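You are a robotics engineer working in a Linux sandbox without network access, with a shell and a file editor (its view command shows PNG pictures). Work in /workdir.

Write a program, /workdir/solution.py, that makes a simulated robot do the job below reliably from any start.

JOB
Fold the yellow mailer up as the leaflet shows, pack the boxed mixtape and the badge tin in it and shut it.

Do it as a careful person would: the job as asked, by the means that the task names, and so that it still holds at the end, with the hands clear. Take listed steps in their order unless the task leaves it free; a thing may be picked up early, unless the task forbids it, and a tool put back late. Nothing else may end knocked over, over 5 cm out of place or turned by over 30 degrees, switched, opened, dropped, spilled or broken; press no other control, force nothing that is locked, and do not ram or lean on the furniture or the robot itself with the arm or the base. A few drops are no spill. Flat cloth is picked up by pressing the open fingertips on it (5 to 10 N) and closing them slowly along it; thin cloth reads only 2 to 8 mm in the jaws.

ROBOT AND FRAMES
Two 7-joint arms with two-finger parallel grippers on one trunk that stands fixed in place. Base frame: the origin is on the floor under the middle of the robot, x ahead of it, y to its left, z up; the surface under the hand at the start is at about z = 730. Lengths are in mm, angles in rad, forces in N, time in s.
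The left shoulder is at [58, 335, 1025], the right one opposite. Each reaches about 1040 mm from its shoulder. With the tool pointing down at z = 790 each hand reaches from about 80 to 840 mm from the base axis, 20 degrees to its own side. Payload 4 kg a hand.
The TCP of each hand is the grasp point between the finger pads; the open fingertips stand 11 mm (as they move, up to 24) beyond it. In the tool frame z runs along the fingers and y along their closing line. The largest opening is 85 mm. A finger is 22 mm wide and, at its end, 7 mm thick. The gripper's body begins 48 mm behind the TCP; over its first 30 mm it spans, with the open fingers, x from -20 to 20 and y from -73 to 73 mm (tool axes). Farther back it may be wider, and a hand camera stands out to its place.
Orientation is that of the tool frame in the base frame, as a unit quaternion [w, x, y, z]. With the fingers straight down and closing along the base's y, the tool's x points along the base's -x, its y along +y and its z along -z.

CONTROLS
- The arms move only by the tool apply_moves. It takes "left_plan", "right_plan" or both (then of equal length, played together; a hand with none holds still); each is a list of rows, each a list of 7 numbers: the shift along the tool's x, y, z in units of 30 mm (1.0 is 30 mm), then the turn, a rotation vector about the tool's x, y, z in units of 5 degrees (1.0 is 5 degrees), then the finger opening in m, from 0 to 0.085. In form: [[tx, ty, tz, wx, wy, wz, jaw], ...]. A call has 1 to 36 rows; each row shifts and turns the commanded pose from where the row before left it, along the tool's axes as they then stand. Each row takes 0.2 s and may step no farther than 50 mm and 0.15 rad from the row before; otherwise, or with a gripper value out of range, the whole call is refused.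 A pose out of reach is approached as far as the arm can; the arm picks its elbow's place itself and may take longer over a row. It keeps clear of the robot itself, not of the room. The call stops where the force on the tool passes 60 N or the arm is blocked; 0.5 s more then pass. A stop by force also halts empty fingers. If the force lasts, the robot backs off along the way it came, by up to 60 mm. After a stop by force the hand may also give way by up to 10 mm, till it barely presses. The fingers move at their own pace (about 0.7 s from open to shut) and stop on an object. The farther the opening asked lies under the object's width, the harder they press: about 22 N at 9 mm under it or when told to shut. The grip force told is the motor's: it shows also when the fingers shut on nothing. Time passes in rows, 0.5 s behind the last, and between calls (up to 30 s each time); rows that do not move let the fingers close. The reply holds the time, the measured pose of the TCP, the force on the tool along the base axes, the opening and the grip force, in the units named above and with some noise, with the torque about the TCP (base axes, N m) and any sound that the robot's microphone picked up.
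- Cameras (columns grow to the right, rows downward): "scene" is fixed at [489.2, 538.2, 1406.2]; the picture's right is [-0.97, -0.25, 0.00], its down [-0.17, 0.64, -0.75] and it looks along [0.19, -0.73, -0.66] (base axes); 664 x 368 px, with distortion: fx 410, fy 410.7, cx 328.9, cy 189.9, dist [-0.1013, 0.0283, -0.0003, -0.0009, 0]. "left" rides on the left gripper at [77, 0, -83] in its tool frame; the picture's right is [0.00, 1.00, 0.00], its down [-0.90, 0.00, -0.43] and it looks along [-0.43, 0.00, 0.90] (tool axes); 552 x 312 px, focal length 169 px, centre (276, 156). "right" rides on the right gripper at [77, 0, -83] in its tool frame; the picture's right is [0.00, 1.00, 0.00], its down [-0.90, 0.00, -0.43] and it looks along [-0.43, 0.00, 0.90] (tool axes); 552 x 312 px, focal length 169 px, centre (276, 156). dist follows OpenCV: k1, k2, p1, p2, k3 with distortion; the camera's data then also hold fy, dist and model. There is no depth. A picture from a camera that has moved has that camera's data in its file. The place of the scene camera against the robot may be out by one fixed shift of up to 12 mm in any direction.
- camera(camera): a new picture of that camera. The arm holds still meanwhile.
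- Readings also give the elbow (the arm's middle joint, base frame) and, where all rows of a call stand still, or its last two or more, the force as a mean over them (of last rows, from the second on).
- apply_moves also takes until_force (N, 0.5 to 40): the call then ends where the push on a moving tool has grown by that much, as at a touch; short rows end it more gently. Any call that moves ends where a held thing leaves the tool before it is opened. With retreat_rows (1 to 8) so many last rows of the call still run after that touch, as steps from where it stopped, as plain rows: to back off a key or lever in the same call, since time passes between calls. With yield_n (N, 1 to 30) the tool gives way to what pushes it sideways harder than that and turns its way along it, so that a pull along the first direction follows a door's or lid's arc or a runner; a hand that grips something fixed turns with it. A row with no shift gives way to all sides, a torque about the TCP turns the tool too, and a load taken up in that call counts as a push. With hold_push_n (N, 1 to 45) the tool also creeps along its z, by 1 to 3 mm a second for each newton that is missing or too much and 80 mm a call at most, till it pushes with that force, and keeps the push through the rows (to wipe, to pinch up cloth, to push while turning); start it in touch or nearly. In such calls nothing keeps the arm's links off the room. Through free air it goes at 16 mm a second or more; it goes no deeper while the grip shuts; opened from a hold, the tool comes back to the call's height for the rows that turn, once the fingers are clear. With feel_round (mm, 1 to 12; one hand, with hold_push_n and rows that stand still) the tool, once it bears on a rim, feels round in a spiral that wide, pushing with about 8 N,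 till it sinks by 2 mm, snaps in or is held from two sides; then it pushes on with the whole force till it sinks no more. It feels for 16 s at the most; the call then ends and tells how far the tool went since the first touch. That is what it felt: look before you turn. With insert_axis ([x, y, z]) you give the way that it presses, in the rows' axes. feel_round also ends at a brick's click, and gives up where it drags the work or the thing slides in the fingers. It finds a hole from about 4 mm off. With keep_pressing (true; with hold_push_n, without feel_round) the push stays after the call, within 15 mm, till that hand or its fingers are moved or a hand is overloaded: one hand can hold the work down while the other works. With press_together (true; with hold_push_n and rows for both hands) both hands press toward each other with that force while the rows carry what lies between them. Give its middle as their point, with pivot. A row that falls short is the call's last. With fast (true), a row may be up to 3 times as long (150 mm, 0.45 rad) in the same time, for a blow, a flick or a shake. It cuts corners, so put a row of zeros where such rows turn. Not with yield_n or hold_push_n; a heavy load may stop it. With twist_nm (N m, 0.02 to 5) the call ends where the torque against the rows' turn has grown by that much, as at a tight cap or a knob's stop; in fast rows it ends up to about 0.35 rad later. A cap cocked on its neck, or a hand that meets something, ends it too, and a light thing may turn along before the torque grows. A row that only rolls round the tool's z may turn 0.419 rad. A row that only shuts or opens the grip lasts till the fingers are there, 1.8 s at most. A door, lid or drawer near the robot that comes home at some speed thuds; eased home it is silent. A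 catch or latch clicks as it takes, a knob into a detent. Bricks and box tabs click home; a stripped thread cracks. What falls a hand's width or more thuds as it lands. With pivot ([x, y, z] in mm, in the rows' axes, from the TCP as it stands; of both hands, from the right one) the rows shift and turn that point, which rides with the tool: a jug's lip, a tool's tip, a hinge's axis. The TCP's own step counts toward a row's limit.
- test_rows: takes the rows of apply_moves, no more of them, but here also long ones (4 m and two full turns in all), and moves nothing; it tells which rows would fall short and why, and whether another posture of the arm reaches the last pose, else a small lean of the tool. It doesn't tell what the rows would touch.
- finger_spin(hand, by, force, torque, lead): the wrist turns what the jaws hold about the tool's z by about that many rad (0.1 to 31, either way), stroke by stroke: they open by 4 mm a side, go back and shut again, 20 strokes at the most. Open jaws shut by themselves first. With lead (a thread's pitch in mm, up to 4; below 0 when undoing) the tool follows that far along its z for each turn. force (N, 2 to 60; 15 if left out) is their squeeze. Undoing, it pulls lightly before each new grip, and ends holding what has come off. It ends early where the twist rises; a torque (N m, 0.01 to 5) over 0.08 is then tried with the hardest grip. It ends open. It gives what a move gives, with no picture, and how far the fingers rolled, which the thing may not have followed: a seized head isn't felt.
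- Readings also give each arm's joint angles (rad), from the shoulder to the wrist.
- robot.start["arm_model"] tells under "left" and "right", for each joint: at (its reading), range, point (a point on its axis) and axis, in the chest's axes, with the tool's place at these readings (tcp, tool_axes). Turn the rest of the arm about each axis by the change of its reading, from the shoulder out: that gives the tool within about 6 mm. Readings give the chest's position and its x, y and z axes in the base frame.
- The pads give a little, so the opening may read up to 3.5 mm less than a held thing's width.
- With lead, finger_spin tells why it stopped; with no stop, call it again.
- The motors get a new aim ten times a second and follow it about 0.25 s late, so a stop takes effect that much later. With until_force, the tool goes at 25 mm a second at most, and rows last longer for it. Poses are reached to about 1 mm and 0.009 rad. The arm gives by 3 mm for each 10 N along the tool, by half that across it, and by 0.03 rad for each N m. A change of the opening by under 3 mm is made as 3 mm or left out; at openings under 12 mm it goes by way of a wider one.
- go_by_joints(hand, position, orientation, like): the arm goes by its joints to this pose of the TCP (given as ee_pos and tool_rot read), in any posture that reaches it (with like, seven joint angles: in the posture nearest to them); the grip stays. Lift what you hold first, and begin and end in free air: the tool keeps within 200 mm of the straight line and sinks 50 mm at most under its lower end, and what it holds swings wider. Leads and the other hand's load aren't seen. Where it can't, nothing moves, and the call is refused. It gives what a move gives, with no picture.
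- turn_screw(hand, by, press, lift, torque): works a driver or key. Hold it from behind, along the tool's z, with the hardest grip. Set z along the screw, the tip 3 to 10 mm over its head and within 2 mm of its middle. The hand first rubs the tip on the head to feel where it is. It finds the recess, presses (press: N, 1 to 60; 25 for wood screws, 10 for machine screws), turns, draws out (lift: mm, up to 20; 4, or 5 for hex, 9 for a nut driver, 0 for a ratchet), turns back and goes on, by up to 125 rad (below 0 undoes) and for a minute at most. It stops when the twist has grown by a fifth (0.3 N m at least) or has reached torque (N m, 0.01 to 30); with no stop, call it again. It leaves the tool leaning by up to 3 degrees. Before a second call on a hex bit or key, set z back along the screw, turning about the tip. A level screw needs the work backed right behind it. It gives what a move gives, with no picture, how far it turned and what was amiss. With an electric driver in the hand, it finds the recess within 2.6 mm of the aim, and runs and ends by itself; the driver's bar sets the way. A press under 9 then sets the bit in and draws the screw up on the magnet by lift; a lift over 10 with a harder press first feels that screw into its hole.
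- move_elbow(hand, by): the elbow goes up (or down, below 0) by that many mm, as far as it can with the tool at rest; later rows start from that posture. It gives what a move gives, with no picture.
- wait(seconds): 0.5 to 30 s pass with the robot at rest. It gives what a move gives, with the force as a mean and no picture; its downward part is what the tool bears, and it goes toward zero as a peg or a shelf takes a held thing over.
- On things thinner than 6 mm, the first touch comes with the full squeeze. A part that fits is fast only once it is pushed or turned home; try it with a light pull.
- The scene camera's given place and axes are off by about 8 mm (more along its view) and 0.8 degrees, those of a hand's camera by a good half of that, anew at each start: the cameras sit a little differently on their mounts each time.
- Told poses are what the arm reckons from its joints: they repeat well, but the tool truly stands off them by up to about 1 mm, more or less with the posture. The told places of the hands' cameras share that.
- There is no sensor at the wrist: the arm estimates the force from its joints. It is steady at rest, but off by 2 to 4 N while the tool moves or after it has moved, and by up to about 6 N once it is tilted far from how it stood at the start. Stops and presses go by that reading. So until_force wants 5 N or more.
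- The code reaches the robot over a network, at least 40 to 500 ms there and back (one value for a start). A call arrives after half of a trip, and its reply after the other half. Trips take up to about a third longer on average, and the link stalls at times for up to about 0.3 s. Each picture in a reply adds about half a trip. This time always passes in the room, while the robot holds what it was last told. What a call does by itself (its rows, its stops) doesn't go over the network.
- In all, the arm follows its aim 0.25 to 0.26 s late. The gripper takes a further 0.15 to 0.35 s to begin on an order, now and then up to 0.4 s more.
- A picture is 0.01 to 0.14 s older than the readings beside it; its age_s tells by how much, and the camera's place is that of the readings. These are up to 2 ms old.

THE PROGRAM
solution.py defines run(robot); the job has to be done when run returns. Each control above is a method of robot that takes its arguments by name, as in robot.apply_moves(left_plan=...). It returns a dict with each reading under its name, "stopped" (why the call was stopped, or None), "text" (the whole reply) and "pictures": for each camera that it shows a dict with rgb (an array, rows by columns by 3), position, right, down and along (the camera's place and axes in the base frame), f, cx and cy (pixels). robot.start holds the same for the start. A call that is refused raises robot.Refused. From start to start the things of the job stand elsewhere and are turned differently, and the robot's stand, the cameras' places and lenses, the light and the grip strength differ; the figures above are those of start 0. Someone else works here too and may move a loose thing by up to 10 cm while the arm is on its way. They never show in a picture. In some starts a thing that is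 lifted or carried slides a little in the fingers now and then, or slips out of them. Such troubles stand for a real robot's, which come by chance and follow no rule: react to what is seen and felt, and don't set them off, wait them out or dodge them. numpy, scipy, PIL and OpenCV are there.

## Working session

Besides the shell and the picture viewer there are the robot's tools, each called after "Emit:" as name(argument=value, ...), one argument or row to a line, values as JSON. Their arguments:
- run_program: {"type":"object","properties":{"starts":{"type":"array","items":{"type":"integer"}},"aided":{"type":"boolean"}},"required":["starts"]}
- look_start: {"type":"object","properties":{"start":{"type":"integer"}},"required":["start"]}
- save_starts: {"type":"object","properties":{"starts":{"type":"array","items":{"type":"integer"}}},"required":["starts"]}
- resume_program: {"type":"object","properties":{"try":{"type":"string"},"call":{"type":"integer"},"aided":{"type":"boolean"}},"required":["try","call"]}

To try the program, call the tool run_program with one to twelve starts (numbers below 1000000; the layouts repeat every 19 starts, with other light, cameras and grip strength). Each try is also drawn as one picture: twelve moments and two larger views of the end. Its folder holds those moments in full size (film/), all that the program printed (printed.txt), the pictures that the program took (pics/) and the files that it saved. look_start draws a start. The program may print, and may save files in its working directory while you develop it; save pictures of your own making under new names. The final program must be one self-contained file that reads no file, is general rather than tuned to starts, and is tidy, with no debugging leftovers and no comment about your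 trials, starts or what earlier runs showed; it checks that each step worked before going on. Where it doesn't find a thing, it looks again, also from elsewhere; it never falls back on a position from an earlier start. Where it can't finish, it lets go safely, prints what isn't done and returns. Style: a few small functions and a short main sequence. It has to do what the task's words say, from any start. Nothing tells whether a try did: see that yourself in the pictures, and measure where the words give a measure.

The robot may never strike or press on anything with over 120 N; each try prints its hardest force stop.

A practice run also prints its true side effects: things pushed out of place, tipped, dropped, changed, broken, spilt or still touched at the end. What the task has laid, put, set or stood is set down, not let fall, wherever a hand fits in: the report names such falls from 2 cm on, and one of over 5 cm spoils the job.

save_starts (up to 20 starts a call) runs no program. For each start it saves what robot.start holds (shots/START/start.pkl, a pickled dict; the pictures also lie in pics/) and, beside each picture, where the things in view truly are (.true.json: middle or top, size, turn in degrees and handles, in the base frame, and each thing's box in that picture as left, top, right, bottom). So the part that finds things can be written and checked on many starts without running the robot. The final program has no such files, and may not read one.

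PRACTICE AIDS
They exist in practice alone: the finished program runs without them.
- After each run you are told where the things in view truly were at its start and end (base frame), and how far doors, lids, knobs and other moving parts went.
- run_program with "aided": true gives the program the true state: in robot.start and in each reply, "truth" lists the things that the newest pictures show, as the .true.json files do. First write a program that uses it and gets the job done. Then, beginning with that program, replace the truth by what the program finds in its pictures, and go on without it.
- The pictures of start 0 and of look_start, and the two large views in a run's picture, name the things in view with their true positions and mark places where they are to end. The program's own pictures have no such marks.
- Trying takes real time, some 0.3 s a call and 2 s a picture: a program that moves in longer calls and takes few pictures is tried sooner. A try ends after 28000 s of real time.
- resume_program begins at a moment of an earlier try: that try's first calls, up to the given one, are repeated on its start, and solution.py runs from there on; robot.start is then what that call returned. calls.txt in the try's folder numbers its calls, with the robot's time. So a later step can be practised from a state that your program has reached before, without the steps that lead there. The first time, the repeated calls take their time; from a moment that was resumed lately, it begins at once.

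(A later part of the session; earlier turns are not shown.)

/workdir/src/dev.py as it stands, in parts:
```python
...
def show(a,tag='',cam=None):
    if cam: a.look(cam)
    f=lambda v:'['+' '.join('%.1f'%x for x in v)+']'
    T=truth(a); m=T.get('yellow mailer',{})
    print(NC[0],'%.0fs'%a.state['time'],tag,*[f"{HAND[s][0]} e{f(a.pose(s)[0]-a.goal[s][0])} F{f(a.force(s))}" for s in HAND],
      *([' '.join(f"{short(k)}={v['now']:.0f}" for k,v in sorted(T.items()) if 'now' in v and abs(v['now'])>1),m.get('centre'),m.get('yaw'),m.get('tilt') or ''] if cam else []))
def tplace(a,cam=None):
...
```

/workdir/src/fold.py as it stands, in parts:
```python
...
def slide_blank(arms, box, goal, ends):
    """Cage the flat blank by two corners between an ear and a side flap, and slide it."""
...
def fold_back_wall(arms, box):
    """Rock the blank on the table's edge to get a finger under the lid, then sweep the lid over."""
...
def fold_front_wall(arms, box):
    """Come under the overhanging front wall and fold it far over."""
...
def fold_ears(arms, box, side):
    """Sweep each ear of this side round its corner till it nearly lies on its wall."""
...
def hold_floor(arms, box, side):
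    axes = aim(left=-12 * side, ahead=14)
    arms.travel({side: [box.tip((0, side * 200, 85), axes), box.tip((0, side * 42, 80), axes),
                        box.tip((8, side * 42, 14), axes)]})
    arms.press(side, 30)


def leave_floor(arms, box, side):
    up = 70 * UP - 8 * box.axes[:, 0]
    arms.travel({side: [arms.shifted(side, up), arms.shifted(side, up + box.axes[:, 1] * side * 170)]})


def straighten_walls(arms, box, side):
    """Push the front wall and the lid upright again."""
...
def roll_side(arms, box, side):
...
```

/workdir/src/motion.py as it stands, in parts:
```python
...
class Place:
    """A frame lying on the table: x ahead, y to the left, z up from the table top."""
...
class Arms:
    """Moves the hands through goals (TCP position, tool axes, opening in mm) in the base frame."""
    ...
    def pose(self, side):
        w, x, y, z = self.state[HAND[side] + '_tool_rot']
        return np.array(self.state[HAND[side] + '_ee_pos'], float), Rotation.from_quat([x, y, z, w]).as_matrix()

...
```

```bash
cd /workdir; ls; cat mk.sh; cat src/motion.py; cat src/model.py; cat src/dev.py
```

```text
e1.py
e2.py
e3.py
edge.py
fake.py
geo.py
kin.py
lib.py
mk.sh
mont.py
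pics
rect.py
runs
shots
solution.py
src
start0
t1.py
t2.py
t3.py
t4.py
t5.py
v
#!/bin/bash
cd /workdir; cat src/motion.py src/model.py src/dev.py src/fold.py "$@" > solution.py
import numpy as np
import cv2
from scipy.spatial.transform import Rotation

HAND = {1: 'left', -1: 'right'}      # a side is +1 (left) or -1 (right) throughout
UP = np.array([0.0, 0.0, 1.0])


class Trouble(Exception):
    """A step that could not be done."""


# ---------------------------------------------------------------- poses

def turn(axis, degrees):
    axis = np.asarray(axis, float)
    return Rotation.from_rotvec(axis / np.linalg.norm(axis) * np.radians(degrees)).as_matrix()


def aim(ahead=0.0, left=0.0, spin=0.0):
    """Tool axes: fingers down, spun about the vertical, then leant to point ahead and to the left."""
    return turn([1, 0, 0], left) @ turn([0, 1, 0], -ahead) @ turn(UP, spin) @ np.diag([-1.0, 1.0, -1.0])


def pointing(tilt, heading, spin=0.0):
    """Tool axes: fingers down and spun about the vertical, then tilted to point toward this heading."""
    return turn([*polar(1.0, heading - 90), 0.0], tilt) @ aim(spin=spin)


def polar(radius, degrees):
    return radius * np.array([np.cos(np.radians(degrees)), np.sin(np.radians(degrees))])


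def finger_reach(jaw):
    """How far the fingertips stand beyond the TCP at this opening."""
    return np.sqrt(57.5 ** 2 - (jaw / 2 - 5.5) ** 2) - 33.0


class Place:
    """A frame lying on the table: x ahead, y to the left, z up from the table top."""

    def __init__(self, x, y, z, yaw=0.0):
        self.origin, self.yaw, self.axes = np.array([x, y, z], float), yaw, turn(UP, yaw)

    def world(self, points):
        return np.asarray(points, float) @ self.axes.T + self.origin

    def local(self, points):
        return (np.asarray(points, float) - self.origin) @ self.axes

    def tip(self, point, axes, jaw=0.0, offset=(0.0, 0.0)):
        """The goal that puts the middle of the fingertips (or a spot beside it) at this point."""
        axes = self.axes @ axes
        return self.world(point) - axes @ [*offset, finger_reach(jaw)], axes, jaw


# ---------------------------------------------------------------- arms

class Arms:
    """Moves the hands through goals (TCP position, tool axes, opening in mm) in the base frame."""

    def __init__(self, robot):
        self.robot, self.state = robot, dict(robot.start)
        self.goal = {s: (*self.pose(s), min(self.width(s), 85.0)) for s in HAND}
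        self.sounds = []

    def pose(self, side):
        w, x, y, z = self.state[HAND[side] + '_tool_rot']
        return np.array(self.state[HAND[side] + '_ee_pos'], float), Rotation.from_quat([x, y, z, w]).as_matrix()

    def width(self, side):
        return max(float(self.state[HAND[side] + '_grip_width']), 0.0)

    def force(self, side):
        return np.array(self.state[HAND[side] + '_force'], float)

    def tips(self, side):
        position, axes = self.pose(side)
        return position + axes[:, 2] * finger_reach(self.width(side))

    def settle(self, side):
        """Take the measured pose for the commanded one."""
        self.goal[side] = (*self.pose(side), self.goal[side][2])

    def shifted(self, side, by, jaw=None):
        position, axes, now = self.goal[side]
        return position + by, axes, now if jaw is None else jaw

    def call(self, control, **options):
        reply = getattr(self.robot, control)(**options)
        self.state.update(reply)
        self.sounds += [str(v) for k, v in reply.items() if 'sound' in k or 'heard' in k]
        return reply

    def rows(self, paths, step):
        """Equally long lists of rows, and of the goals that they lead to, for the hands in paths."""
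        rows, ends = {s: [] for s in paths}, {s: [self.goal[s]] for s in paths}
        for i in range(max(map(len, paths.values()))):
            legs = {}
            for s, path in paths.items():
                (p, axes, _), (q, to_axes, jaw) = ends[s][-1], path[min(i, len(path) - 1)]
                legs[s] = p, axes, q - p, Rotation.from_matrix(axes.T @ to_axes).as_rotvec(), jaw
            n = int(np.ceil(max(max(np.linalg.norm(d) / step, np.linalg.norm(w) / 0.145, 0.5)
                                for _, _, d, w, _ in legs.values())))
            for s, (p, axes, d, w, jaw) in legs.items():
                for k in range(1, n + 1):
                    row = [*ends[s][-1][1].T @ d / n / 30, *np.degrees(w / n) / 5, jaw / 1000]
                    rows[s].append([float(v) for v in row])
                    ends[s].append((p + d * k / n, axes @ Rotation.from_rotvec(w * k / n).as_matrix(), jaw))
        return rows, ends

    def move(self, paths, step=48.0, **options):
        """Play paths ({side: goals}) together. False if a touch that was asked for ended it."""
        rows, ends = self.rows(paths, step)
        count = len(next(iter(rows.values())))
        for first in range(0, count, 36):
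            reply = self.call('apply_moves', **{HAND[s] + '_plan': rows[s][first:first + 36] for s in rows}, **options)
            for s in rows:
                self.goal[s] = ends[s][min(first + 36, count)]
            short = [f'{k}: {v}' for k, v in reply.items() if 'as far as the arm can' in k]
            if reply['stopped'] or short:
                for s in HAND:
                    self.settle(s)
                if 'as much as was asked' in str(reply['stopped']):
                    return False
                raise Trouble(reply['stopped'] or short[0])
        return True

    def travel(self, paths):
        """A move that ends in free air, where the commanded pose can be squared with the measured one."""
        self.move(paths)
        for s in paths:
            if np.linalg.norm(self.pose(s)[0] - self.goal[s][0]) > 2.0:
                self.settle(s)

    def press(self, side, newtons):
        """Come down on what lies just under the hand, and stay pressed on it."""
        if self.move({side: [self.shifted(side, -22 * UP)]}, step=5, until_force=6):
            raise Trouble('nothing under the hand to hold')
        down = [float(v) for v in -self.goal[side][1][2]]
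        self.move({side: [self.goal[side]] * 5}, hold_push_n=newtons, keep_pressing=True, insert_axis=down)
        self.settle(side)

    def look(self, camera):
        return self.call('camera', camera=camera)['pictures'][camera]


# ---------------------------------------------------------------- the mailer

def mirrored(half):
    return half + [(x, -y) for x, y in half[::-1]]


def mailer_panels():
    """Name: (parent, a point on the crease, the way out from the crease, outline), all as the blank lies flat.

    The blank's frame has its origin in the middle of the floor, x toward the lid and y to the left."""
    notch = [(-101.5 + 10 * np.cos(a), 10 * np.sin(a)) for a in np.radians([0, 30, 60, 90])]
    corner = [(228 + 20 * np.sin(a), 67 + 20 * np.cos(a)) for a in np.radians([0, 22, 45, 68, 90])]
    ear = [(55.5, 100), (55.5, 145), (83.5, 145), (97.5, 122), (99.5, 100)]
    wing = [(104, 92), (107, 103), (115, 114), (128, 123), (145, 127), (183, 127), (197, 92)]
    panels = {
        'floor': (None, (0, 0), (1, 0), mirrored([(-52.5, 103.2), (52.5, 103.2)])),
        'front': ('floor', (-52.5, 0), (-1, 0), mirrored(notch + [(-101.5, 100), (-52.5, 100)])),
        'back': ('floor', (52.5, 0), (1, 0), mirrored([(52.5, 100), (101.5, 100)])),
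        'lid': ('back', (101.5, 0), (1, 0), mirrored([(101.5, 92), (204.5, 92)])),
        'tuck': ('lid', (204.5, 0), (1, 0), mirrored([(204.5, 87)] + corner)),
    }
    for s in HAND:
        def strip(near, far, half):
            return [(-half, near), (-half, far), (half, far), (half, near)]
        for name, parent, crease, outline in (
                ('outer', 'floor', 103.2, strip(103.2, 152.3, 50)),
                ('top', ('outer', s), 152.3, strip(152.3, 159.2, 50)),
                ('inner', ('top', s), 159.2, strip(159.2, 205.5, 49)),
                ('front ear', 'front', 100, [(-x, y) for x, y in ear]),
                ('back ear', 'back', 100, ear),
                ('wing', 'lid', 92, wing)):
            panels[name, s] = (parent, (0, s * crease), (0, s), [(x, s * y) for x, y in outline])
    return panels


PANELS = mailer_panels()
CARD = 3.0


def panel_frames(folds):
    """For each panel, the turn and shift that take it from the flat blank to where these folds (degrees) put it."""
    frames = {None: (np.eye(3), np.zeros(3))}
    for name, (parent, crease, out, _) in PANELS.items():
        axes, shift = frames[parent]
        fold, pivot = turn([out[1], -out[0], 0], folds.get(name, 0.0)), np.array([*crease, CARD / 2])
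        frames[name] = axes @ fold, shift + axes @ (pivot - fold @ pivot)
    return frames

np.set_printoptions(precision=1, suppress=True, linewidth=160)
KNOWN={'stopped','text','time','chest position','chest axes','truth','pictures','arm_model','taken'}|{h+'_'+k for h in('left','right') for k in ('ee_pos','tool_rot','force','ft_torque','grip_width','grip_force','joint angles','elbow')}
_call=Arms.call
NC=[0]
def _dcall(self,control,**o):
    r=_call(self,control,**o); NC[0]+=1
    odd=[(k,v) for k,v in r.items() if k not in KNOWN and not any(w in k for w in ('joints allow','mean force','so far','still pressing','stopped in'))]
    if odd: print('  note',NC[0],str(odd)[:250])
    return r
Arms.call=_dcall
def truth(a): return {x['name']:x for x in a.state.get('truth') or []}
def short(k): return k[14:].replace('left ','L').replace('right ','R').replace(' wall','').replace('front ear','Fe').replace('back ear','Be').replace('lid wing','wing')
def show(a,tag='',cam=None):
    if cam: a.look(cam)
    f=lambda v:'['+' '.join('%.1f'%x for x in v)+']'
    T=truth(a); m=T.get('yellow mailer',{})
    print(NC[0],'%.0fs'%a.state['time'],tag,*[f"{HAND[s][0]} e{f(a.pose(s)[0]-a.goal[s][0])} F{f(a.force(s))}" for s in HAND],
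      *([' '.join(f"{short(k)}={v['now']:.0f}" for k,v in sorted(T.items()) if 'now' in v and abs(v['now'])>1),m.get('centre'),m.get('yaw'),m.get('tilt') or ''] if cam else []))
def tplace(a,cam=None):
    if cam: a.look(cam)
    T=truth(a); m=T['yellow mailer']; c=np.array(m['centre']); yaw=m['yaw']+90
    if yaw>90: yaw-=180
    piv={'right outer wall':(0,-103.2),'left outer wall':(0,103.2),'front wall':(-52.5,0),'back wall':(52.5,0)}
    A=[(0,0)];B=[c[:2]]
    for k,v in piv.items():
        if 'yellow mailer '+k in T: A.append(v); B.append(T['yellow mailer '+k]['pivot'][:2])
    A=np.array(A,float);B=np.array(B,float); a0=A-A.mean(0); b0=B-B.mean(0)
    w=3000.; r=np.radians(yaw)
    th=np.arctan2((a0[:,0]*b0[:,1]-a0[:,1]*b0[:,0]).sum()+w*np.sin(r),(a0*b0).sum()+w*np.cos(r))
    o=B.mean(0)-turn(UP,np.degrees(th))[:2,:2]@A.mean(0)
    return Place(o[0],o[1],730,np.degrees(th))
```

```bash
cd /workdir; cat src/fold.py; cat t4.py; cat t5.py; cat fake.py
```

```text
# ---------------------------------------------------------------- folding

UPPER, LOWER = (-11, 0), (11, 0)       # the fingertips' corners away from and toward the hand's camera


def blend(value, start, end, first, last):
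    """Goes from first to last as value goes from start to end."""
    return first + (last - first) * float(np.clip((value - start) / (end - start), 0, 1))


def inward(side, tilt, ahead=0.0):
    """Tool axes that point from this side toward the middle (and so many degrees ahead), the camera on top."""
    return pointing(tilt, -side * (90 - ahead), side * (90 + ahead))


def slide_blank(arms, box, goal, ends):
    """Cage the flat blank by two corners between an ear and a side flap, and slide it."""

    def corner(place, side, gap, height):
        return place.tip((ends[side] * (62 + gap), side * (154 + gap), height), aim())
    arms.travel({s: [corner(box, s, 7, 90), corner(box, s, 7, 10)] for s in HAND})
    arms.move({s: [corner(box, s, 7, -1), corner(box, s, 0, -1)] for s in HAND}, step=10)
    arms.move({s: [corner(goal, s, 0, -1.5)] for s in HAND}, step=11)
    arms.travel({s: [corner(goal, s, 5, 1), corner(goal, s, 5, 70)] for s in HAND})


def fold_back_wall(arms, box):
    """Rock the blank on the table's edge to get a finger under the lid, then sweep the lid over."""
    rock, hold, under = aim(ahead=45), aim(ahead=70), inward(1, 62)
    arms.travel({-1: [box.tip((-90, 40, 70), rock, 0, LOWER), box.tip((-90, 40, 10), rock, 0, LOWER)],
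                 1: [box.tip((155, 150, 70), under), box.tip((155, 150, 12), under)]})
    arms.move({-1: [box.tip((-88, 40, -17), rock, 0, LOWER)]}, step=10)
    arms.move({1: [box.tip((155, 102, 12), under)]})
    show(arms,'under','left')
    arms.travel({-1: [box.tip((-90, 40, 20), rock, 0, LOWER), box.tip((-10, 50, 16), hold, 0, LOWER)]})
    arms.press(-1, 24)

    def behind(angle):
        x, z = polar(blend(angle, 90, 140, 105, 75), angle) + polar(14, angle - 90)
        return box.tip((52.5 + x, blend(angle, 15, 50, 102, 75), z),
                       inward(1, blend(angle, 15, 50, 62, 80), blend(angle, 40, 90, 0, -15)))
    arms.move({1: [behind(a) for a in range(20, 161, 10)]})
    arms.call('wait', seconds=4)
    show(arms,'lid over','left')
    arms.travel({1: [behind(a) for a in range(135, 59, -15)] + [box.tip((130, 175, 100), inward(1, 70))]})


def fold_front_wall(arms, box):
    """Come under the overhanging front wall and fold it far over."""
    hold, under = aim(left=-45, ahead=5), aim(ahead=50)
    arms.travel({1: [box.tip((10, 190, 110), hold)]})
    arms.travel({-1: [arms.shifted(-1, 25 * UP), box.tip((-110, -20, 40), under, 0, UPPER)]})
    arms.travel({1: [box.tip((16, 42, 60), hold), box.tip((16, 42, 16), hold)],
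                 -1: [box.tip((-110, -20, 0), under, 0, UPPER), box.tip((-110, -20, -20), under, 0, UPPER)]})
    arms.press(1, 32)

    def outside(angle):
        x, z = polar(blend(angle, 40, 90, 36, 42), 180 - angle) + polar(1.5, 270 - angle)
        return box.tip((x - 52.5, -20, z + 1.5), aim(ahead=blend(angle, 80, 155, 50, 15)), 0, UPPER)
    arms.move({-1: [box.tip((-84, -20, -20), under, 0, UPPER)] + [outside(a) for a in range(5, 171, 15)]})
    arms.call('wait', seconds=4)
    show(arms,'front over','right')
    arms.travel({-1: [outside(a) for a in range(135, 59, -25)]})


def fold_ears(arms, box, side):
    """Sweep each ear of this side round its corner till it nearly lies on its wall."""
    for end in (-1, 1):
        axes = aim(left=-32 * side, ahead=4 + 8 * end)

        def spot(out, within, height=10):
            return box.tip((end * (54 - within), side * (100 + out), height), axes)
        sweep = [spot(41, 8), spot(28, 22), spot(8, 28), spot(-12, 32), spot(-24, 30), spot(-30, 22)]
        arms.move({side: [spot(72, -42, 30), spot(72, -42), spot(42, -42)] + sweep + [sweep[-1]] * 5})
        arms.travel({side: [spot(-24, 30), spot(-5, 34), spot(25, 38), spot(72, 30, 20)]})
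        show(arms,'ear rest',HAND[side])


def hold_floor(arms, box, side):
    axes = aim(left=-12 * side, ahead=14)
    arms.travel({side: [box.tip((0, side * 200, 85), axes), box.tip((0, side * 42, 80), axes),
                        box.tip((8, side * 42, 14), axes)]})
    arms.press(side, 30)


def leave_floor(arms, box, side):
    up = 70 * UP - 8 * box.axes[:, 0]
    arms.travel({side: [arms.shifted(side, up), arms.shifted(side, up + box.axes[:, 1] * side * 170)]})


def straighten_walls(arms, box, side):
    """Push the front wall and the lid upright again."""
    axes = aim(ahead=15)
    arms.move({side: [box.tip((-60, side * 170, 70), axes, 0, UPPER), box.tip((-80, side * 60, 70), axes, 0, UPPER),
                      box.tip((-75, side * 60, 38), axes, 0, UPPER), box.tip((-50, side * 60, 38), axes, 0, UPPER),
                      box.tip((-50, side * 60, 38), axes, 0, UPPER), box.tip((-70, side * 60, 38), axes, 0, UPPER),
                      box.tip((-70, side * 60, 70), axes, 0, UPPER), box.tip((-10, side * 200, 80), inward(side, 60))]})
    axes = inward(side, 80, -12)
    arms.move({side: [box.tip((110, side * 170, 100), axes), box.tip((110, side * 100, 100), axes), box.tip((90, side * 80, 100), axes),
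                      box.tip((54, side * 80, 100), axes), box.tip((54, side * 80, 100), axes), box.tip((85, side * 80, 100), axes),
                      box.tip((90, side * 170, 100), axes)]})
    show(arms,'straight',HAND[side])


def roll_side(arms, box, side):
    under = inward(side, 50, 28)

    def spot(x, y, z, axes, corner):
        return box.tip((x, side * y, z), axes, 0, (corner, 0))

    def rising(angle):
        y, z = polar(88, angle) + polar(1.5, angle - 90)
        return spot(blend(angle, 18, 45, -36, -16), 103.2 + y, 1.5 + z, inward(side, 50, blend(angle, 18, 60, 28, 0)), 11)

    def rolling(angle):
        y, z = polar(blend(angle, 180, 230, 38, 33), angle) + polar(blend(angle, 90, 180, 3, 2), angle - 90)
        tilt = min(50, max(180 - angle, blend(angle, 225, 260, 12, 0)))
        return spot(-16, blend(angle, 120, 250, 103.2, 96.2) + y, 50.5 + z, inward(side, tilt), blend(angle, 180, 215, 11, -11))
    arms.travel({side: [spot(-30, 226, 60, under, 11), spot(-48, 222, 22, under, 11), spot(-48, 220, -10, under, 11)]})
    arms.move({side: [spot(-42, 190, -10, under, 11), spot(-40, 189, 22, under, 11)]})
    arms.move({side: [rising(a) for a in range(18, 91, 12)]})
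    show(arms,'up',HAND[side])
    for lo,hi in ((105,135),(150,180),(195,210),(225,240),(255,270),(282,282)):
        arms.move({side: [rolling(a) for a in range(lo, hi+1, 15)]})
        show(arms,'roll %d'%hi,HAND[side])
        if np.linalg.norm(arms.force(side))>25: break
    arms.travel({side: [rolling(258), spot(-16, 78, 75, inward(side, 10), 0), spot(-16, 150, 90, inward(side, 20), 0)]})
    show(arms,'free',HAND[side])
def run(robot):
    a=Arms(robot); M=tplace(a)
    slide_blank(a,M,Place(509,0,730,0),{1:1,-1:1}); M=tplace(a,'left'); print(M.origin,M.yaw)
    if abs(M.origin[0]-509)>8: return
    fold_back_wall(a,M); M=tplace(a)
    fold_front_wall(a,M); M=tplace(a)
    fold_ears(a,M,-1); M=tplace(a)
def run(robot):
    a=Arms(robot); M=tplace(a)
    leave_floor(a,M,1); hold_floor(a,M,1); show(a,'held')
    roll_side(a,M,-1)
"""kinematic dry run: reach, joint limits, hand-hand and hand-table clearance"""
import sys,pickle,numpy as np,importlib
from scipy.spatial import cKDTree
from scipy.spatial.transform import Rotation as Rot
import kin
def reach(j): return np.sqrt(57.5**2-(j/2-5.5)**2)-33
def cloud(j):
    P=[]; r=reach(j)
    for s in np.r_[np.arange(0,190,4.)]:
        y=np.interp(s,[0,8,48,85,100,125,190],[7,11,31.5,61,55,37.5,42])+j/2*np.interp(s,[0,48,85,100],[1,1,0.3,0])
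        x=11 if s<37 else 19.5 if s<100 else 37.5
        ys=np.linspace(-y,y,int(y/2.5)+2); xs=np.linspace(-x,x,int(x/2.5)+2)
        if s>=115: pts=[(y*np.cos(t),y*np.sin(t)) for t in np.linspace(0,6.28,40)]
        else: pts=[(a,b) for a in(-x,x) for b in ys]+[(a,b) for a in xs for b in(-y,y)]
        P+=[(a,b,r-s) for a,b in pts if s>55 or abs(b)>=j/2-0.1]
    box=lambda xs,ys,zs:[(a,b,c) for a in np.linspace(*xs,8) for b in np.linspace(*ys,8) for c in np.linspace(*zs,5)]
    P+=box((64,90),(-13,13),(-108,-83))+box((-60,-35),(-20,20),(-142,-108))+box((35,80),(-47,47),(-165,-140))
    P+=[(45*np.cos(t),45*np.sin(t),z) for t in np.linspace(0,6.28,24) for z in np.arange(-340,-170,12)]
    return np.array(P)
class Fake:
    class Refused(Exception): pass
    def __init__(s,start=4,edge=484):
        s.start=pickle.load(open(f'shots/{start}/start.pkl','rb')); s.st=dict(s.start); s.n=0; s.edge=edge; s.P={}; s.q={}; s.j={}
        for h in('left','right'):
            w,x,y,z=s.st[h+'_tool_rot']; s.P[h]=(np.array(s.st[h+'_ee_pos']),Rot.from_quat([x,y,z,w]).as_matrix()); s.q[h]=np.array(s.st[h+'_joint angles']); s.j[h]=85.
    obst={}
    def box(s,M,only=None,**f):
        import cv2; S=sys.modules['solution']; folds={}
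        for k,v in f.items():
            if k[0] in 'LR': folds[k[1:].replace('_',' '),1 if k[0]=='L' else -1]=v
            elif k in S.PANELS: folds[k]=v
            else:
                for sd in(1,-1): folds[k.replace('_',' '),sd]=v
        fr=S.panel_frames(folds); s.obst={}
        for n,(par,_,_,o) in S.PANELS.items():
            nm=n if isinstance(n,str) else 'LR'[n[1]<0]+n[0]
            if n=='floor' or (only and not any(w in nm for w in only)): continue
            o=np.array(o,np.float32); lo,hi=o.min(0),o.max(0)
            G=[(x,y,1.5) for x in np.linspace(lo[0],hi[0],int((hi-lo)[0]/3)+2) for y in np.linspace(lo[1],hi[1],int((hi-lo)[1]/3)+2) if cv2.pointPolygonTest(o,(float(x),float(y)),True)>-0.01]
            s.obst[nm]=cKDTree(M.world(np.array(G)@fr[n][0].T+fr[n][1]))
    def pts(s,h): return cloud(s.j[h])@s.P[h][1].T+s.P[h][0]
    def reply(s,stopped=None):
        for h in s.P:
            x,y,z,w=Rot.from_matrix(s.P[h][1]).as_quat(); s.st.update({h+'_ee_pos':list(s.P[h][0]),h+'_tool_rot':[w,x,y,z],h+'_grip_width':s.j[h]})
        s.st['stopped']=stopped; return dict(s.st)
    def apply_moves(s,left_plan=None,right_plan=None,**o):
        s.n+=1; plans={h:p for h,p in(('left',left_plan),('right',right_plan)) if p}; W={}; stop=None
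        def warn(k,v,f=min): W[k]=f(W.get(k,v),v)
        N=len(next(iter(plans.values()))); s.st['time']+=0.2*N+0.7
        for i in range(N):
            for h,pl in plans.items():
                r=np.array(pl[i]); p,R=s.P[h]; s.P[h]=(p+R@r[:3]*30,R@Rot.from_rotvec(np.radians(r[3:6]*5)).as_matrix()); s.j[h]=r[6]*1000
                p,R=s.P[h]; d=np.linalg.norm(p-309*R[:,2]-[58,335 if h=='left' else -335,1025])
                if d<258: warn(h+' near',d)
                if d>722: warn(h+' far',d,max)
                s.q[h],e=kin.ik(h,p,R,s.q[h],25)
                if e>5e-3: warn(h+' ik',e*1000,max)
                c=s.pts(h); z=c[c[:,0]>s.edge][:,2]
                if len(z) and z.min()<732 and 'until_force' not in o and 'hold_push_n' not in o: warn(h+' table',z.min()-730)
                for nm,t in s.obst.items():
                    d=t.query(c,distance_upper_bound=9)[0].min()
                    if d<9: warn(h[0]+':'+nm,d-1.5)
                if 'until_force' in o and c[:,2].min()<733: stop='as much as was asked'
            if np.linalg.norm(s.P['left'][0]-s.P['right'][0])<450:
                d=cKDTree(s.pts('left')).query(s.pts('right'),distance_upper_bound=25)[0].min()
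                if d<25: warn('hands',d)
            if stop: break
        if W:
            import traceback; f=[x for x in traceback.extract_stack() if x.name not in('move','travel','call','_dcall','apply_moves','press')][-1]
            print(s.n,f.name,f.lineno,{k:round(float(v),1) for k,v in W.items()})
        return s.reply(stop)
    def wait(s,seconds): s.st['time']+=seconds; return s.reply()
    def camera(s,camera): return s.reply()
if __name__=='__main__':
    sys.path.insert(0,'.'); S=importlib.import_module('solution'); S.show=lambda *a,**k:None; S.Arms.call=S._call
    F=Fake(); a=S.Arms(F); M=S.Place(509,0,730,0); g=dict(vars(S),a=a,M=M,F=F); exec(sys.argv[1],g); print('time',F.st['time'],'calls',F.n)
```

```bash
cd /workdir; sed -i 's/box.tip((16, 42, 60), hold), box.tip((16, 42, 16), hold)/box.tip((16, 52, 60), hold), box.tip((16, 52, 16), hold)/' src/fold.py
cat > t4.py <<'E'
def run(robot):
    a=Arms(robot); M=tplace(a)
    slide_blank(a,M,Place(509,0,730,0),{1:1,-1:1}); M=tplace(a,'left'); print(M.origin,M.yaw)
    if abs(M.origin[0]-509)>8: return
    fold_back_wall(a,M); M=tplace(a)
    fold_front_wall(a,M); M=tplace(a)
    fold_ears(a,M,-1); M=tplace(a)
E
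./mk.sh t4.py; python fake.py "
slide_blank(a,Place(600,0,730,0),M,{1:1,-1:1}); fold_back_wall(a,M); F.box(M,['wing','lid','back'],back=85,wing=8,back_ear=-20); fold_front_wall(a,M); F.box(M,['wing','lid','back','front'],back=85,front=85,wing=8,back_ear=-20,front_ear=-20); fold_ears(a,M,-1);F.box(M,['wing','lid','back','front'],back=82,front=82,wing=8,back_ear=-20,front_ear=-20,Rback_ear=86,Rfront_ear=86); straighten_walls(a,M,-1); leave_floor(a,M,1); hold_floor(a,M,1); roll_side(a,M,-1)"; ls runs; cat runs/023_start4/calls.txt | head -50
```

```text
2 slide_blank 250 {'left table': -1.0, 'right table': -1.0}
3 slide_blank 251 {'left table': -1.5, 'right table': -1.5}
4 slide_blank 252 {'left table': 1.0, 'right table': 1.0}
11 fold_back_wall 270 {'hands': 8.8}
15 fold_front_wall 281 {'l:Lwing': 6.3}
16 fold_front_wall 283 {'l:Lwing': 6.2}
17 fold_front_wall 283 {'l:Lwing': 6.2}
20 fold_ears 302 {'r:Rfront ear': -1.0, 'r:front': 6.0}
22 fold_ears 302 {'r:Rwing': 4.7, 'r:Rback ear': -0.1}
24 straighten_walls 322 {'r:front': -0.3}
25 straighten_walls 327 {'r:Rwing': -0.9, 'r:lid': -1.0}
36 roll_side 352 {'hands': 19.4}
37 roll_side 352 {'hands': 8.8, 'r:Rfront ear': 5.9}
38 roll_side 352 {'r:Rfront ear': -0.6, 'hands': 13.7}
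39 roll_side 355 {'hands': 6.9}
time 91.90000000000002 calls 39
002_start4
003_start4
004_start4
005_start4
006_start4
007_start4
008_start4
009_start4
010_start4
011_start4
012_start4
013_start4
014_start4
015_start4
016_start4
017_start4
018_start4
019_start4
020_start4
021_start4
022_start4
023_start4
1 2.3 s apply_moves
2 3.5 s apply_moves
3 6.2 s apply_moves
4 7.4 s apply_moves
5 7.5 s camera
6 11.1 s apply_moves
7 12.2 s apply_moves
8 13.2 s apply_moves
9 13.2 s camera
10 14.8 s apply_moves
11 16.3 s apply_moves
12 17.9 s apply_moves
13 21.4 s apply_moves
14 26.0 s wait
15 26.1 s camera
16 29.2 s apply_moves
17 30.6 s apply_moves
18 35.5 s apply_moves
19 36.9 s apply_moves
20 38.5 s apply_moves
21 42.7 s apply_moves
22 47.3 s wait
23 47.3 s camera
24 50.0 s apply_moves
25 50.1 s camera
26 55.4 s apply_moves
27 57.7 s apply_moves
28 57.8 s camera
29 61.4 s apply_moves
30 62.9 s apply_moves
31 63.0 s camera
```

```bash
cd /workdir; cat > t6.py <<'E'
def run(robot):
    a=Arms(robot); M=tplace(a,'left')
    a.goal[-1]=(*a.pose(-1),0.0); a.goal[1]=(*a.pose(1),0.0)
    fold_front_wall(a,M); M=tplace(a)
    fold_ears(a,M,-1); M=tplace(a)
    straighten_walls(a,M,-1); M=tplace(a)
    leave_floor(a,M,1); hold_floor(a,M,1); show(a,'held','right')
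    roll_side(a,M,-1)
E
./mk.sh t6.py
```

```text
(no output)
```

Emit:
resume_program(
  try="runs/023_start4",
  call=16,
  aided=true,
)

```text
start 4: the program ran to its end; ended at 95 s after 42 calls; force stops 0; side effects: tape mailer is still touched; picture: runs/024_start4/film.png
truly, at the start (base frame, mm): yellow mailer middle [619.0, -1.0, 731.0], turned -93.0 degrees; boxed mixtape middle [876.0, 204.0, 764.0], turned -106.0 degrees; yellow mailer inside top [623.0, -2.0, 733.0], turned -93.0 degrees; badge tin middle [735.0, -231.0, 740.0], turned -75.0 degrees; yellow mailer left front ear middle [549.0, 125.0, 731.0], turned to -0.0 degrees (shut 90.0, open 0.0); yellow mailer right front ear middle [538.0, -120.0, 731.0], turned to -0.0 degrees (shut 90.0, open 0.0); yellow mailer left inner wall middle [627.0, 182.0, 731.0], turned to 0.0 degrees (shut 90.0, open 0.0); yellow mailer left wall top middle [626.0, 154.0, 731.0], turned to 0.0 degrees (shut 90.0, open 0.0); yellow mailer right inner wall middle [610.0, -184.0, 731.0], turned to 0.0 degrees (shut 90.0, open 0.0); yellow mailer left outer wall middle [624.0, 127.0, 731.0], turned to 0.0 degrees (shut 90.0, open 0.0); yellow mailer right wall top middle [612.0, -157.0, 731.0], turned to 0.0 degrees (shut 90.0, open 0.0); yellow mailer right outer wall middle [613.0, -129.0, 731.0], turned to 0.0 degrees (shut 90.0, open 0.0); yellow mailer front wall middle [542.0, 2.0, 731.0], turned to 0.0 degrees (shut 90.0, open 0.0); yellow mailer left back ear middle [700.0, 118.0, 731.0], turned to 0.0 degrees (shut 90.0, open 0.0); yellow mailer right back ear middle [689.0, -127.0, 731.0], turned to 0.0 degrees (shut 90.0, open 0.0); yellow mailer back wall middle [696.0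, -5.0, 731.0], turned to -0.0 degrees (shut 90.0, open 0.0)
truly, at the end (base frame, mm): yellow mailer middle [513.0, -33.0, 731.0], turned -88.0 degrees; boxed mixtape middle [876.0, 204.0, 764.0], turned -106.0 degrees; yellow mailer inside top [517.0, -32.0, 733.0], turned -88.0 degrees; badge tin middle [735.0, -231.0, 740.0], turned -75.0 degrees; yellow mailer right inner wall middle [516.0, -148.0, 793.0], turned to 31.0 degrees (shut 90.0, open 0.0); yellow mailer back wall middle [567.0, -31.0, 756.0], turned to 85.6 degrees (shut 90.0, open 0.0); yellow mailer front wall middle [460.0, -34.0, 756.0], turned to 89.4 degrees (shut 90.0, open 0.0); yellow mailer right wall top middle [517.0, -166.0, 773.0], turned to 54.4 degrees (shut 90.0, open 0.0); yellow mailer left outer wall middle [509.0, 95.0, 732.0], turned to 0.9 degrees (shut 90.0, open 0.0); yellow mailer right lid wing middle [575.0, -140.0, 832.0], turned to 1.0 degrees (shut 90.0, open 0.0); yellow mailer left back ear middle [571.0, 90.0, 754.0], turned to -19.8 degrees (shut 90.0, open 0.0); yellow mailer left front ear middle [444.0, 84.0, 754.0], turned to -35.4 degrees (shut 90.0, open 0.0); yellow mailer right outer wall middle [516.0, -152.0, 750.0], turned to 50.2 degrees (shut 90.0, open 0.0); yellow mailer right front ear middle [486.0, -135.0, 755.0], turned to 86.2 degrees (shut 90.0, open 0.0); yellow mailer lid middle [572.0, -31.0, 831.0], turned to 0.8 degrees (shut 90.0, open 0.0); yellow mailer left wall top middle [508.0, 123.0, 732.0], turned to 0.2 degrees (shut 90.0, open 0.0)
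truly, parts that move: yellow mailer left front ear turns from 90 (shut) to 0 (open) degrees: -0 at the start, -68.7 to -0 on the way, -35.4 at the end; yellow mailer right front ear turns from 90 (shut) to 0 (open) degrees: -0 at the start, -68.7 to 161.7 on the way, 86.2 at the end; yellow mailer left inner wall turns from 90 (shut) to 0 (open) degrees: 0 at the start, 0 to 0 on the way, 0 at the end; yellow mailer left wall top turns from 90 (shut) to 0 (open) degrees: 0 at the start, 0 to 0.3 on the way, 0.2 at the end; yellow mailer right inner wall turns from 90 (shut) to 0 (open) degrees: 0 at the start, 0 to 62.9 on the way, 31 at the end; yellow mailer left outer wall turns from 90 (shut) to 0 (open) degrees: 0 at the start, 0 to 1.1 on the way, 0.9 at the end; yellow mailer right wall top turns from 90 (shut) to 0 (open) degrees: 0 at the start, -0.1 to 99 on the way, 54.4 at the end; yellow mailer right outer wall turns from 90 (shut) to 0 (open) degrees: 0 at the start, 0 to 90.5 on the way, 50.2 at the end
9 48s front over l e[3.5 -2.4 -0.2] F[-1.0 1.5 30.5] r e[0.4 0.3 7.0] F[-5.1 0.5 9.6] back=81 front=158 LBe=-20 LFe=-69 Lwing=8 RBe=-24 RFe=-69 [511.0, -26.0, 731.0] -88.0 
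13 58s ear rest l e[3.5 -1.9 -0.1] F[-1.0 2.4 30.4] r e[0.3 0.9 -0.2] F[0.2 0.5 0.7] back=81 LBe=-20 LFe=-36 Lwing=8 RBe=-24 RFe=86 [510.0, -25.0, 731.0] -89.0 
16 64s ear rest l e[3.6 -2.0 -0.1] F[-1.3 4.0 32.7] r e[0.3 0.1 0.7] F[-0.4 1.2 -1.3] back=80 LBe=-20 LFe=-36 Lwing=8 RBe=88 RFe=86 [510.0, -26.0, 731.0] -89.0 
19 73s straight l e[3.6 -2.1 -0.2] F[-1.6 2.6 32.2] r e[0.4 0.3 0.1] F[0.4 1.4 -0.5] back=87 front=90 LBe=-20 LFe=-36 Lwing=8 lid=1 RBe=88 Rwing=1 [510.0, -26.0, 731.0] -89.0 
24 80s held l e[0.0 0.0 0.0] F[-6.3 6.5 31.3] r e[-0.5 0.0 0.4] F[0.1 2.4 -0.1] back=87 front=90 LBe=-20 LFe=-36 Lwing=8 lid=1 RBe=88 Rwing=1 [510.0, -26.0, 731.0] -89.0 
28 86s up l e[1.2 -0.9 -0.2] F[-6.0 5.0 28.9] r e[-0.9 0.1 0.1] F[0.4 -1.8 1.2] back=86 front=89 LBe=-20 LFe=-36 lid=1 RBe=89 RFe=89 Rinner=5 Rwing=1 Router=85 Rwall top=6 [511.0, -26.0, 731.0] -88.0 
30 87s roll 135 l e[1.2 -0.9 -0.2] F[-5.9 5.1 29.1] r e[-0.3 -0.4 0.4] F[-0.4 -3.1 1.7] back=86 front=89 LBe=-20 LFe=-36 lid=1 RBe=90 RFe=90 Rinner=12 Rwing=1 Router=90 Rwall top=32 [511.0, -26.0, 731.0] -88.0 
32 89s roll 180 l e[1.1 -1.1 0.2] F[-5.4 4.7 28.4] r e[-0.6 0.6 1.5] F[-0.5 0.4 5.4] back=86 front=89 LBe=-20 LFe=-36 lid=1 RBe=90 RFe=90 Rinner=9 Rwing=1 Router=90 Rwall top=90 [512.0, -26.0, 731.0] -88.0 
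34 90s roll 210 l e[1.1 -1.1 0.2] F[-5.6 4.7 28.7] r e[-0.5 1.1 1.4] F[-0.5 -2.1 3.9] back=86 front=89 LBe=-20 LFe=-36 Lwing=8 lid=1 RBe=90 RFe=90 Rinner=19 Rwing=1 [512.0, -26.0, 731.0] -88.0 
36 91s roll 240 l e[1.2 -1.2 0.2] F[-5.6 4.7 28.8] r e[-0.8 2.0 1.0] F[-0.4 3.3 2.5] back=86 front=89 LBe=-20 LFe=-36 Lwing=8 lid=1 RBe=90 RFe=90 Rinner=44 Rwing=1 Rwall top=99 [512.0, -27.0, 731.0] -88.0 
38 92s roll 270 l e[1.7 -2.4 0.0] F[-3.9 2.7 28.0] r e[-0.4 6.7 3.8] F[-0.9 8.7 7.8] back=86 front=89 LBe=-20 LFe=-36 Lwing=8 Louter=1 lid=1 RBe=89 RFe=89 Rinner=62 Rwing=1 Rwall top=97 [512.0, -28.0, 731.0] -88.0 
40 93s roll 282 l e[2.4 -5.7 -0.2] F[-0.8 0.2 27.1] r e[-0.4 9.2 3.7] F[0.0 13.5 6.0] back=86 front=89 LBe=-20 LFe=-35 RBe=89 RFe=89 Rinner=63 Router=89 Rwall top=96 [513.0, -33.0, 731.0] -88.0 
42 95s free l e[2.3 -5.7 -0.3] F[-0.9 0.4 28.8] r e[-0.6 0.1 0.9] F[0.5 0.7 -1.1] back=86 front=89 LBe=-20 LFe=-35 RFe=86 Rinner=31 Router=50 Rwall top=54 [513.0, -33.0, 731.0] -88.0
```

```bash
cd /workdir; ls runs/024_start4/pics | tail -20; cat runs/024_start4/printed.txt | grep -v '^[0-9]' | head; cat mont.py
```

```text
046_right.json
046_right.png
053_right.json
053_right.png
058_right.json
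058_right.png
060_right.json
060_right.png
062_right.json
062_right.png
064_right.json
064_right.png
067_right.json
067_right.png
069_right.json
069_right.png
071_right.json
071_right.png
073_right.json
073_right.png
import sys
from PIL import Image, ImageDraw
def mont(files,out='v/a.png',cols=2,scale=1.0):
    ims=[Image.open(f).convert('RGB') for f in files]
    ims=[i.resize((int(i.width*scale),int(i.height*scale)),Image.LANCZOS) for i in ims]
    W=max(i.width for i in ims);H=max(i.height for i in ims)
    rows=(len(ims)+cols-1)//cols
    m=Image.new('RGB',(W*cols,H*rows))
    for k,(i,f) in enumerate(zip(ims,files)):
        m.paste(i,((k%cols)*W,(k//cols)*H)); ImageDraw.Draw(m).text(((k%cols)*W+3,(k//cols)*H+3),f.split('/')[-1][:-4],fill=(255,0,255))
    m.save('/workdir/'+out)
if __name__=='__main__':
    mont(sys.argv[3:],cols=int(sys.argv[1]),scale=float(sys.argv[2]))
```

View /workdir/runs/024_start4/film.png

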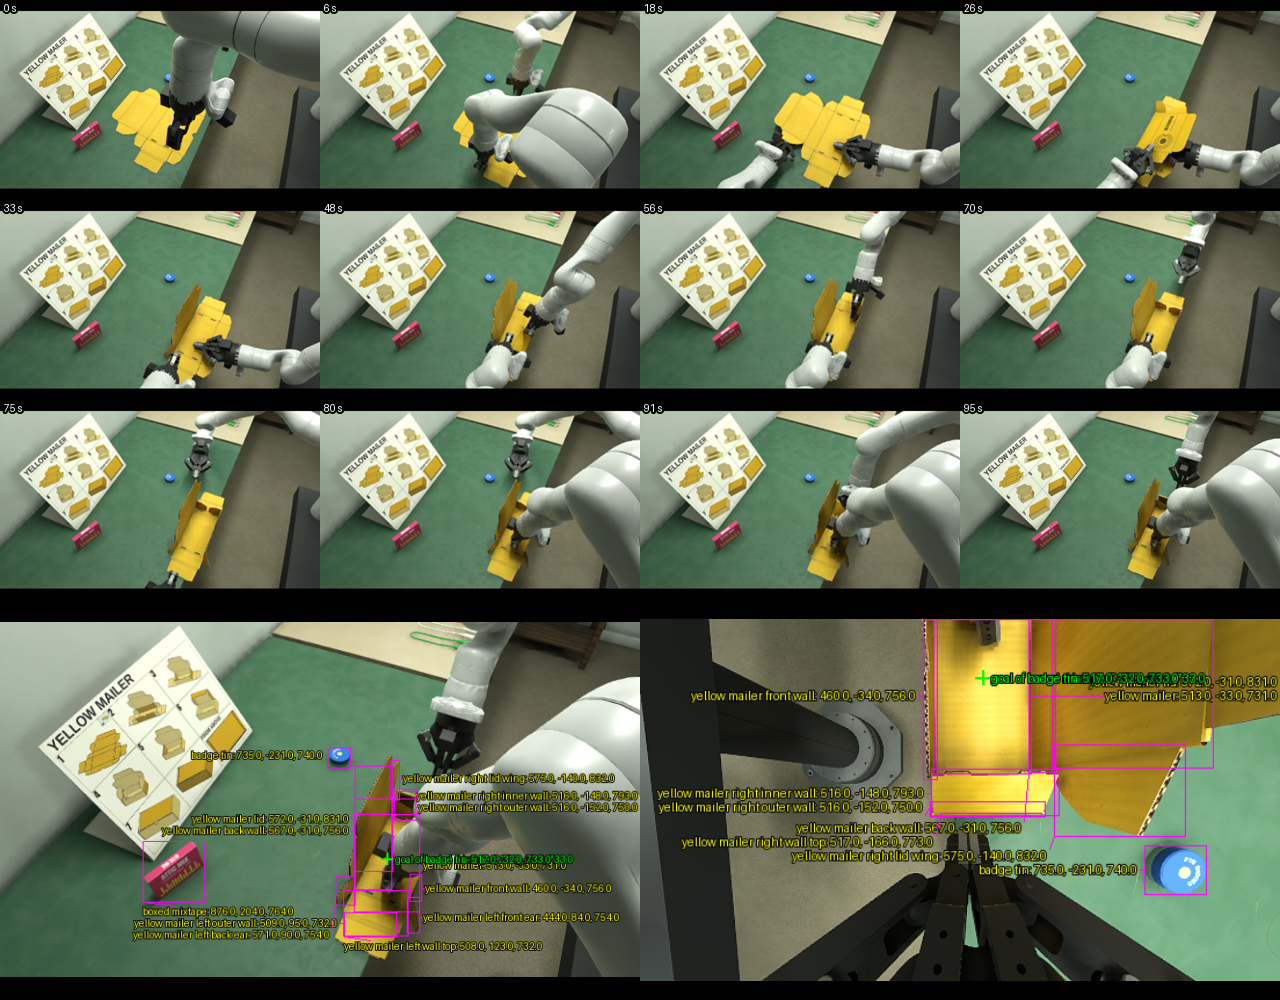

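```bash
cd /workdir; tail -30 runs/024_start4/calls.txt | tr '\n' ';'; python mont.py 2 1.3 runs/024_start4/pics/0{64,67,69,71}_right.png; ls runs/024_start4/pics | grep png | tr '\n' ' '
```

```text
29 58.0 s camera;30 62.0 s apply_moves;31 63.5 s apply_moves;32 63.6 s camera;33 69.8 s apply_moves;34 73.0 s apply_moves;35 73.1 s camera;36 74.9 s apply_moves;37 77.6 s apply_moves;38 78.9 s apply_moves;39 80.5 s apply_moves;40 80.5 s camera;41 82.9 s apply_moves;42 83.9 s apply_moves;43 85.9 s apply_moves;44 85.9 s camera;45 87.1 s apply_moves;46 87.2 s camera;47 88.8 s apply_moves;48 88.9 s camera;49 89.9 s apply_moves;50 89.9 s camera;51 90.9 s apply_moves;52 91.0 s camera;53 92.0 s apply_moves;54 92.0 s camera;55 92.8 s apply_moves;56 92.9 s camera;57 94.7 s apply_moves;58 94.7 s camera;022_left.png 033_right.png 038_right.png 042_right.png 046_right.png 053_right.png 058_right.png 060_right.png 062_right.png 064_right.png 067_right.png 069_right.png 071_right.png 073_right.png 
```

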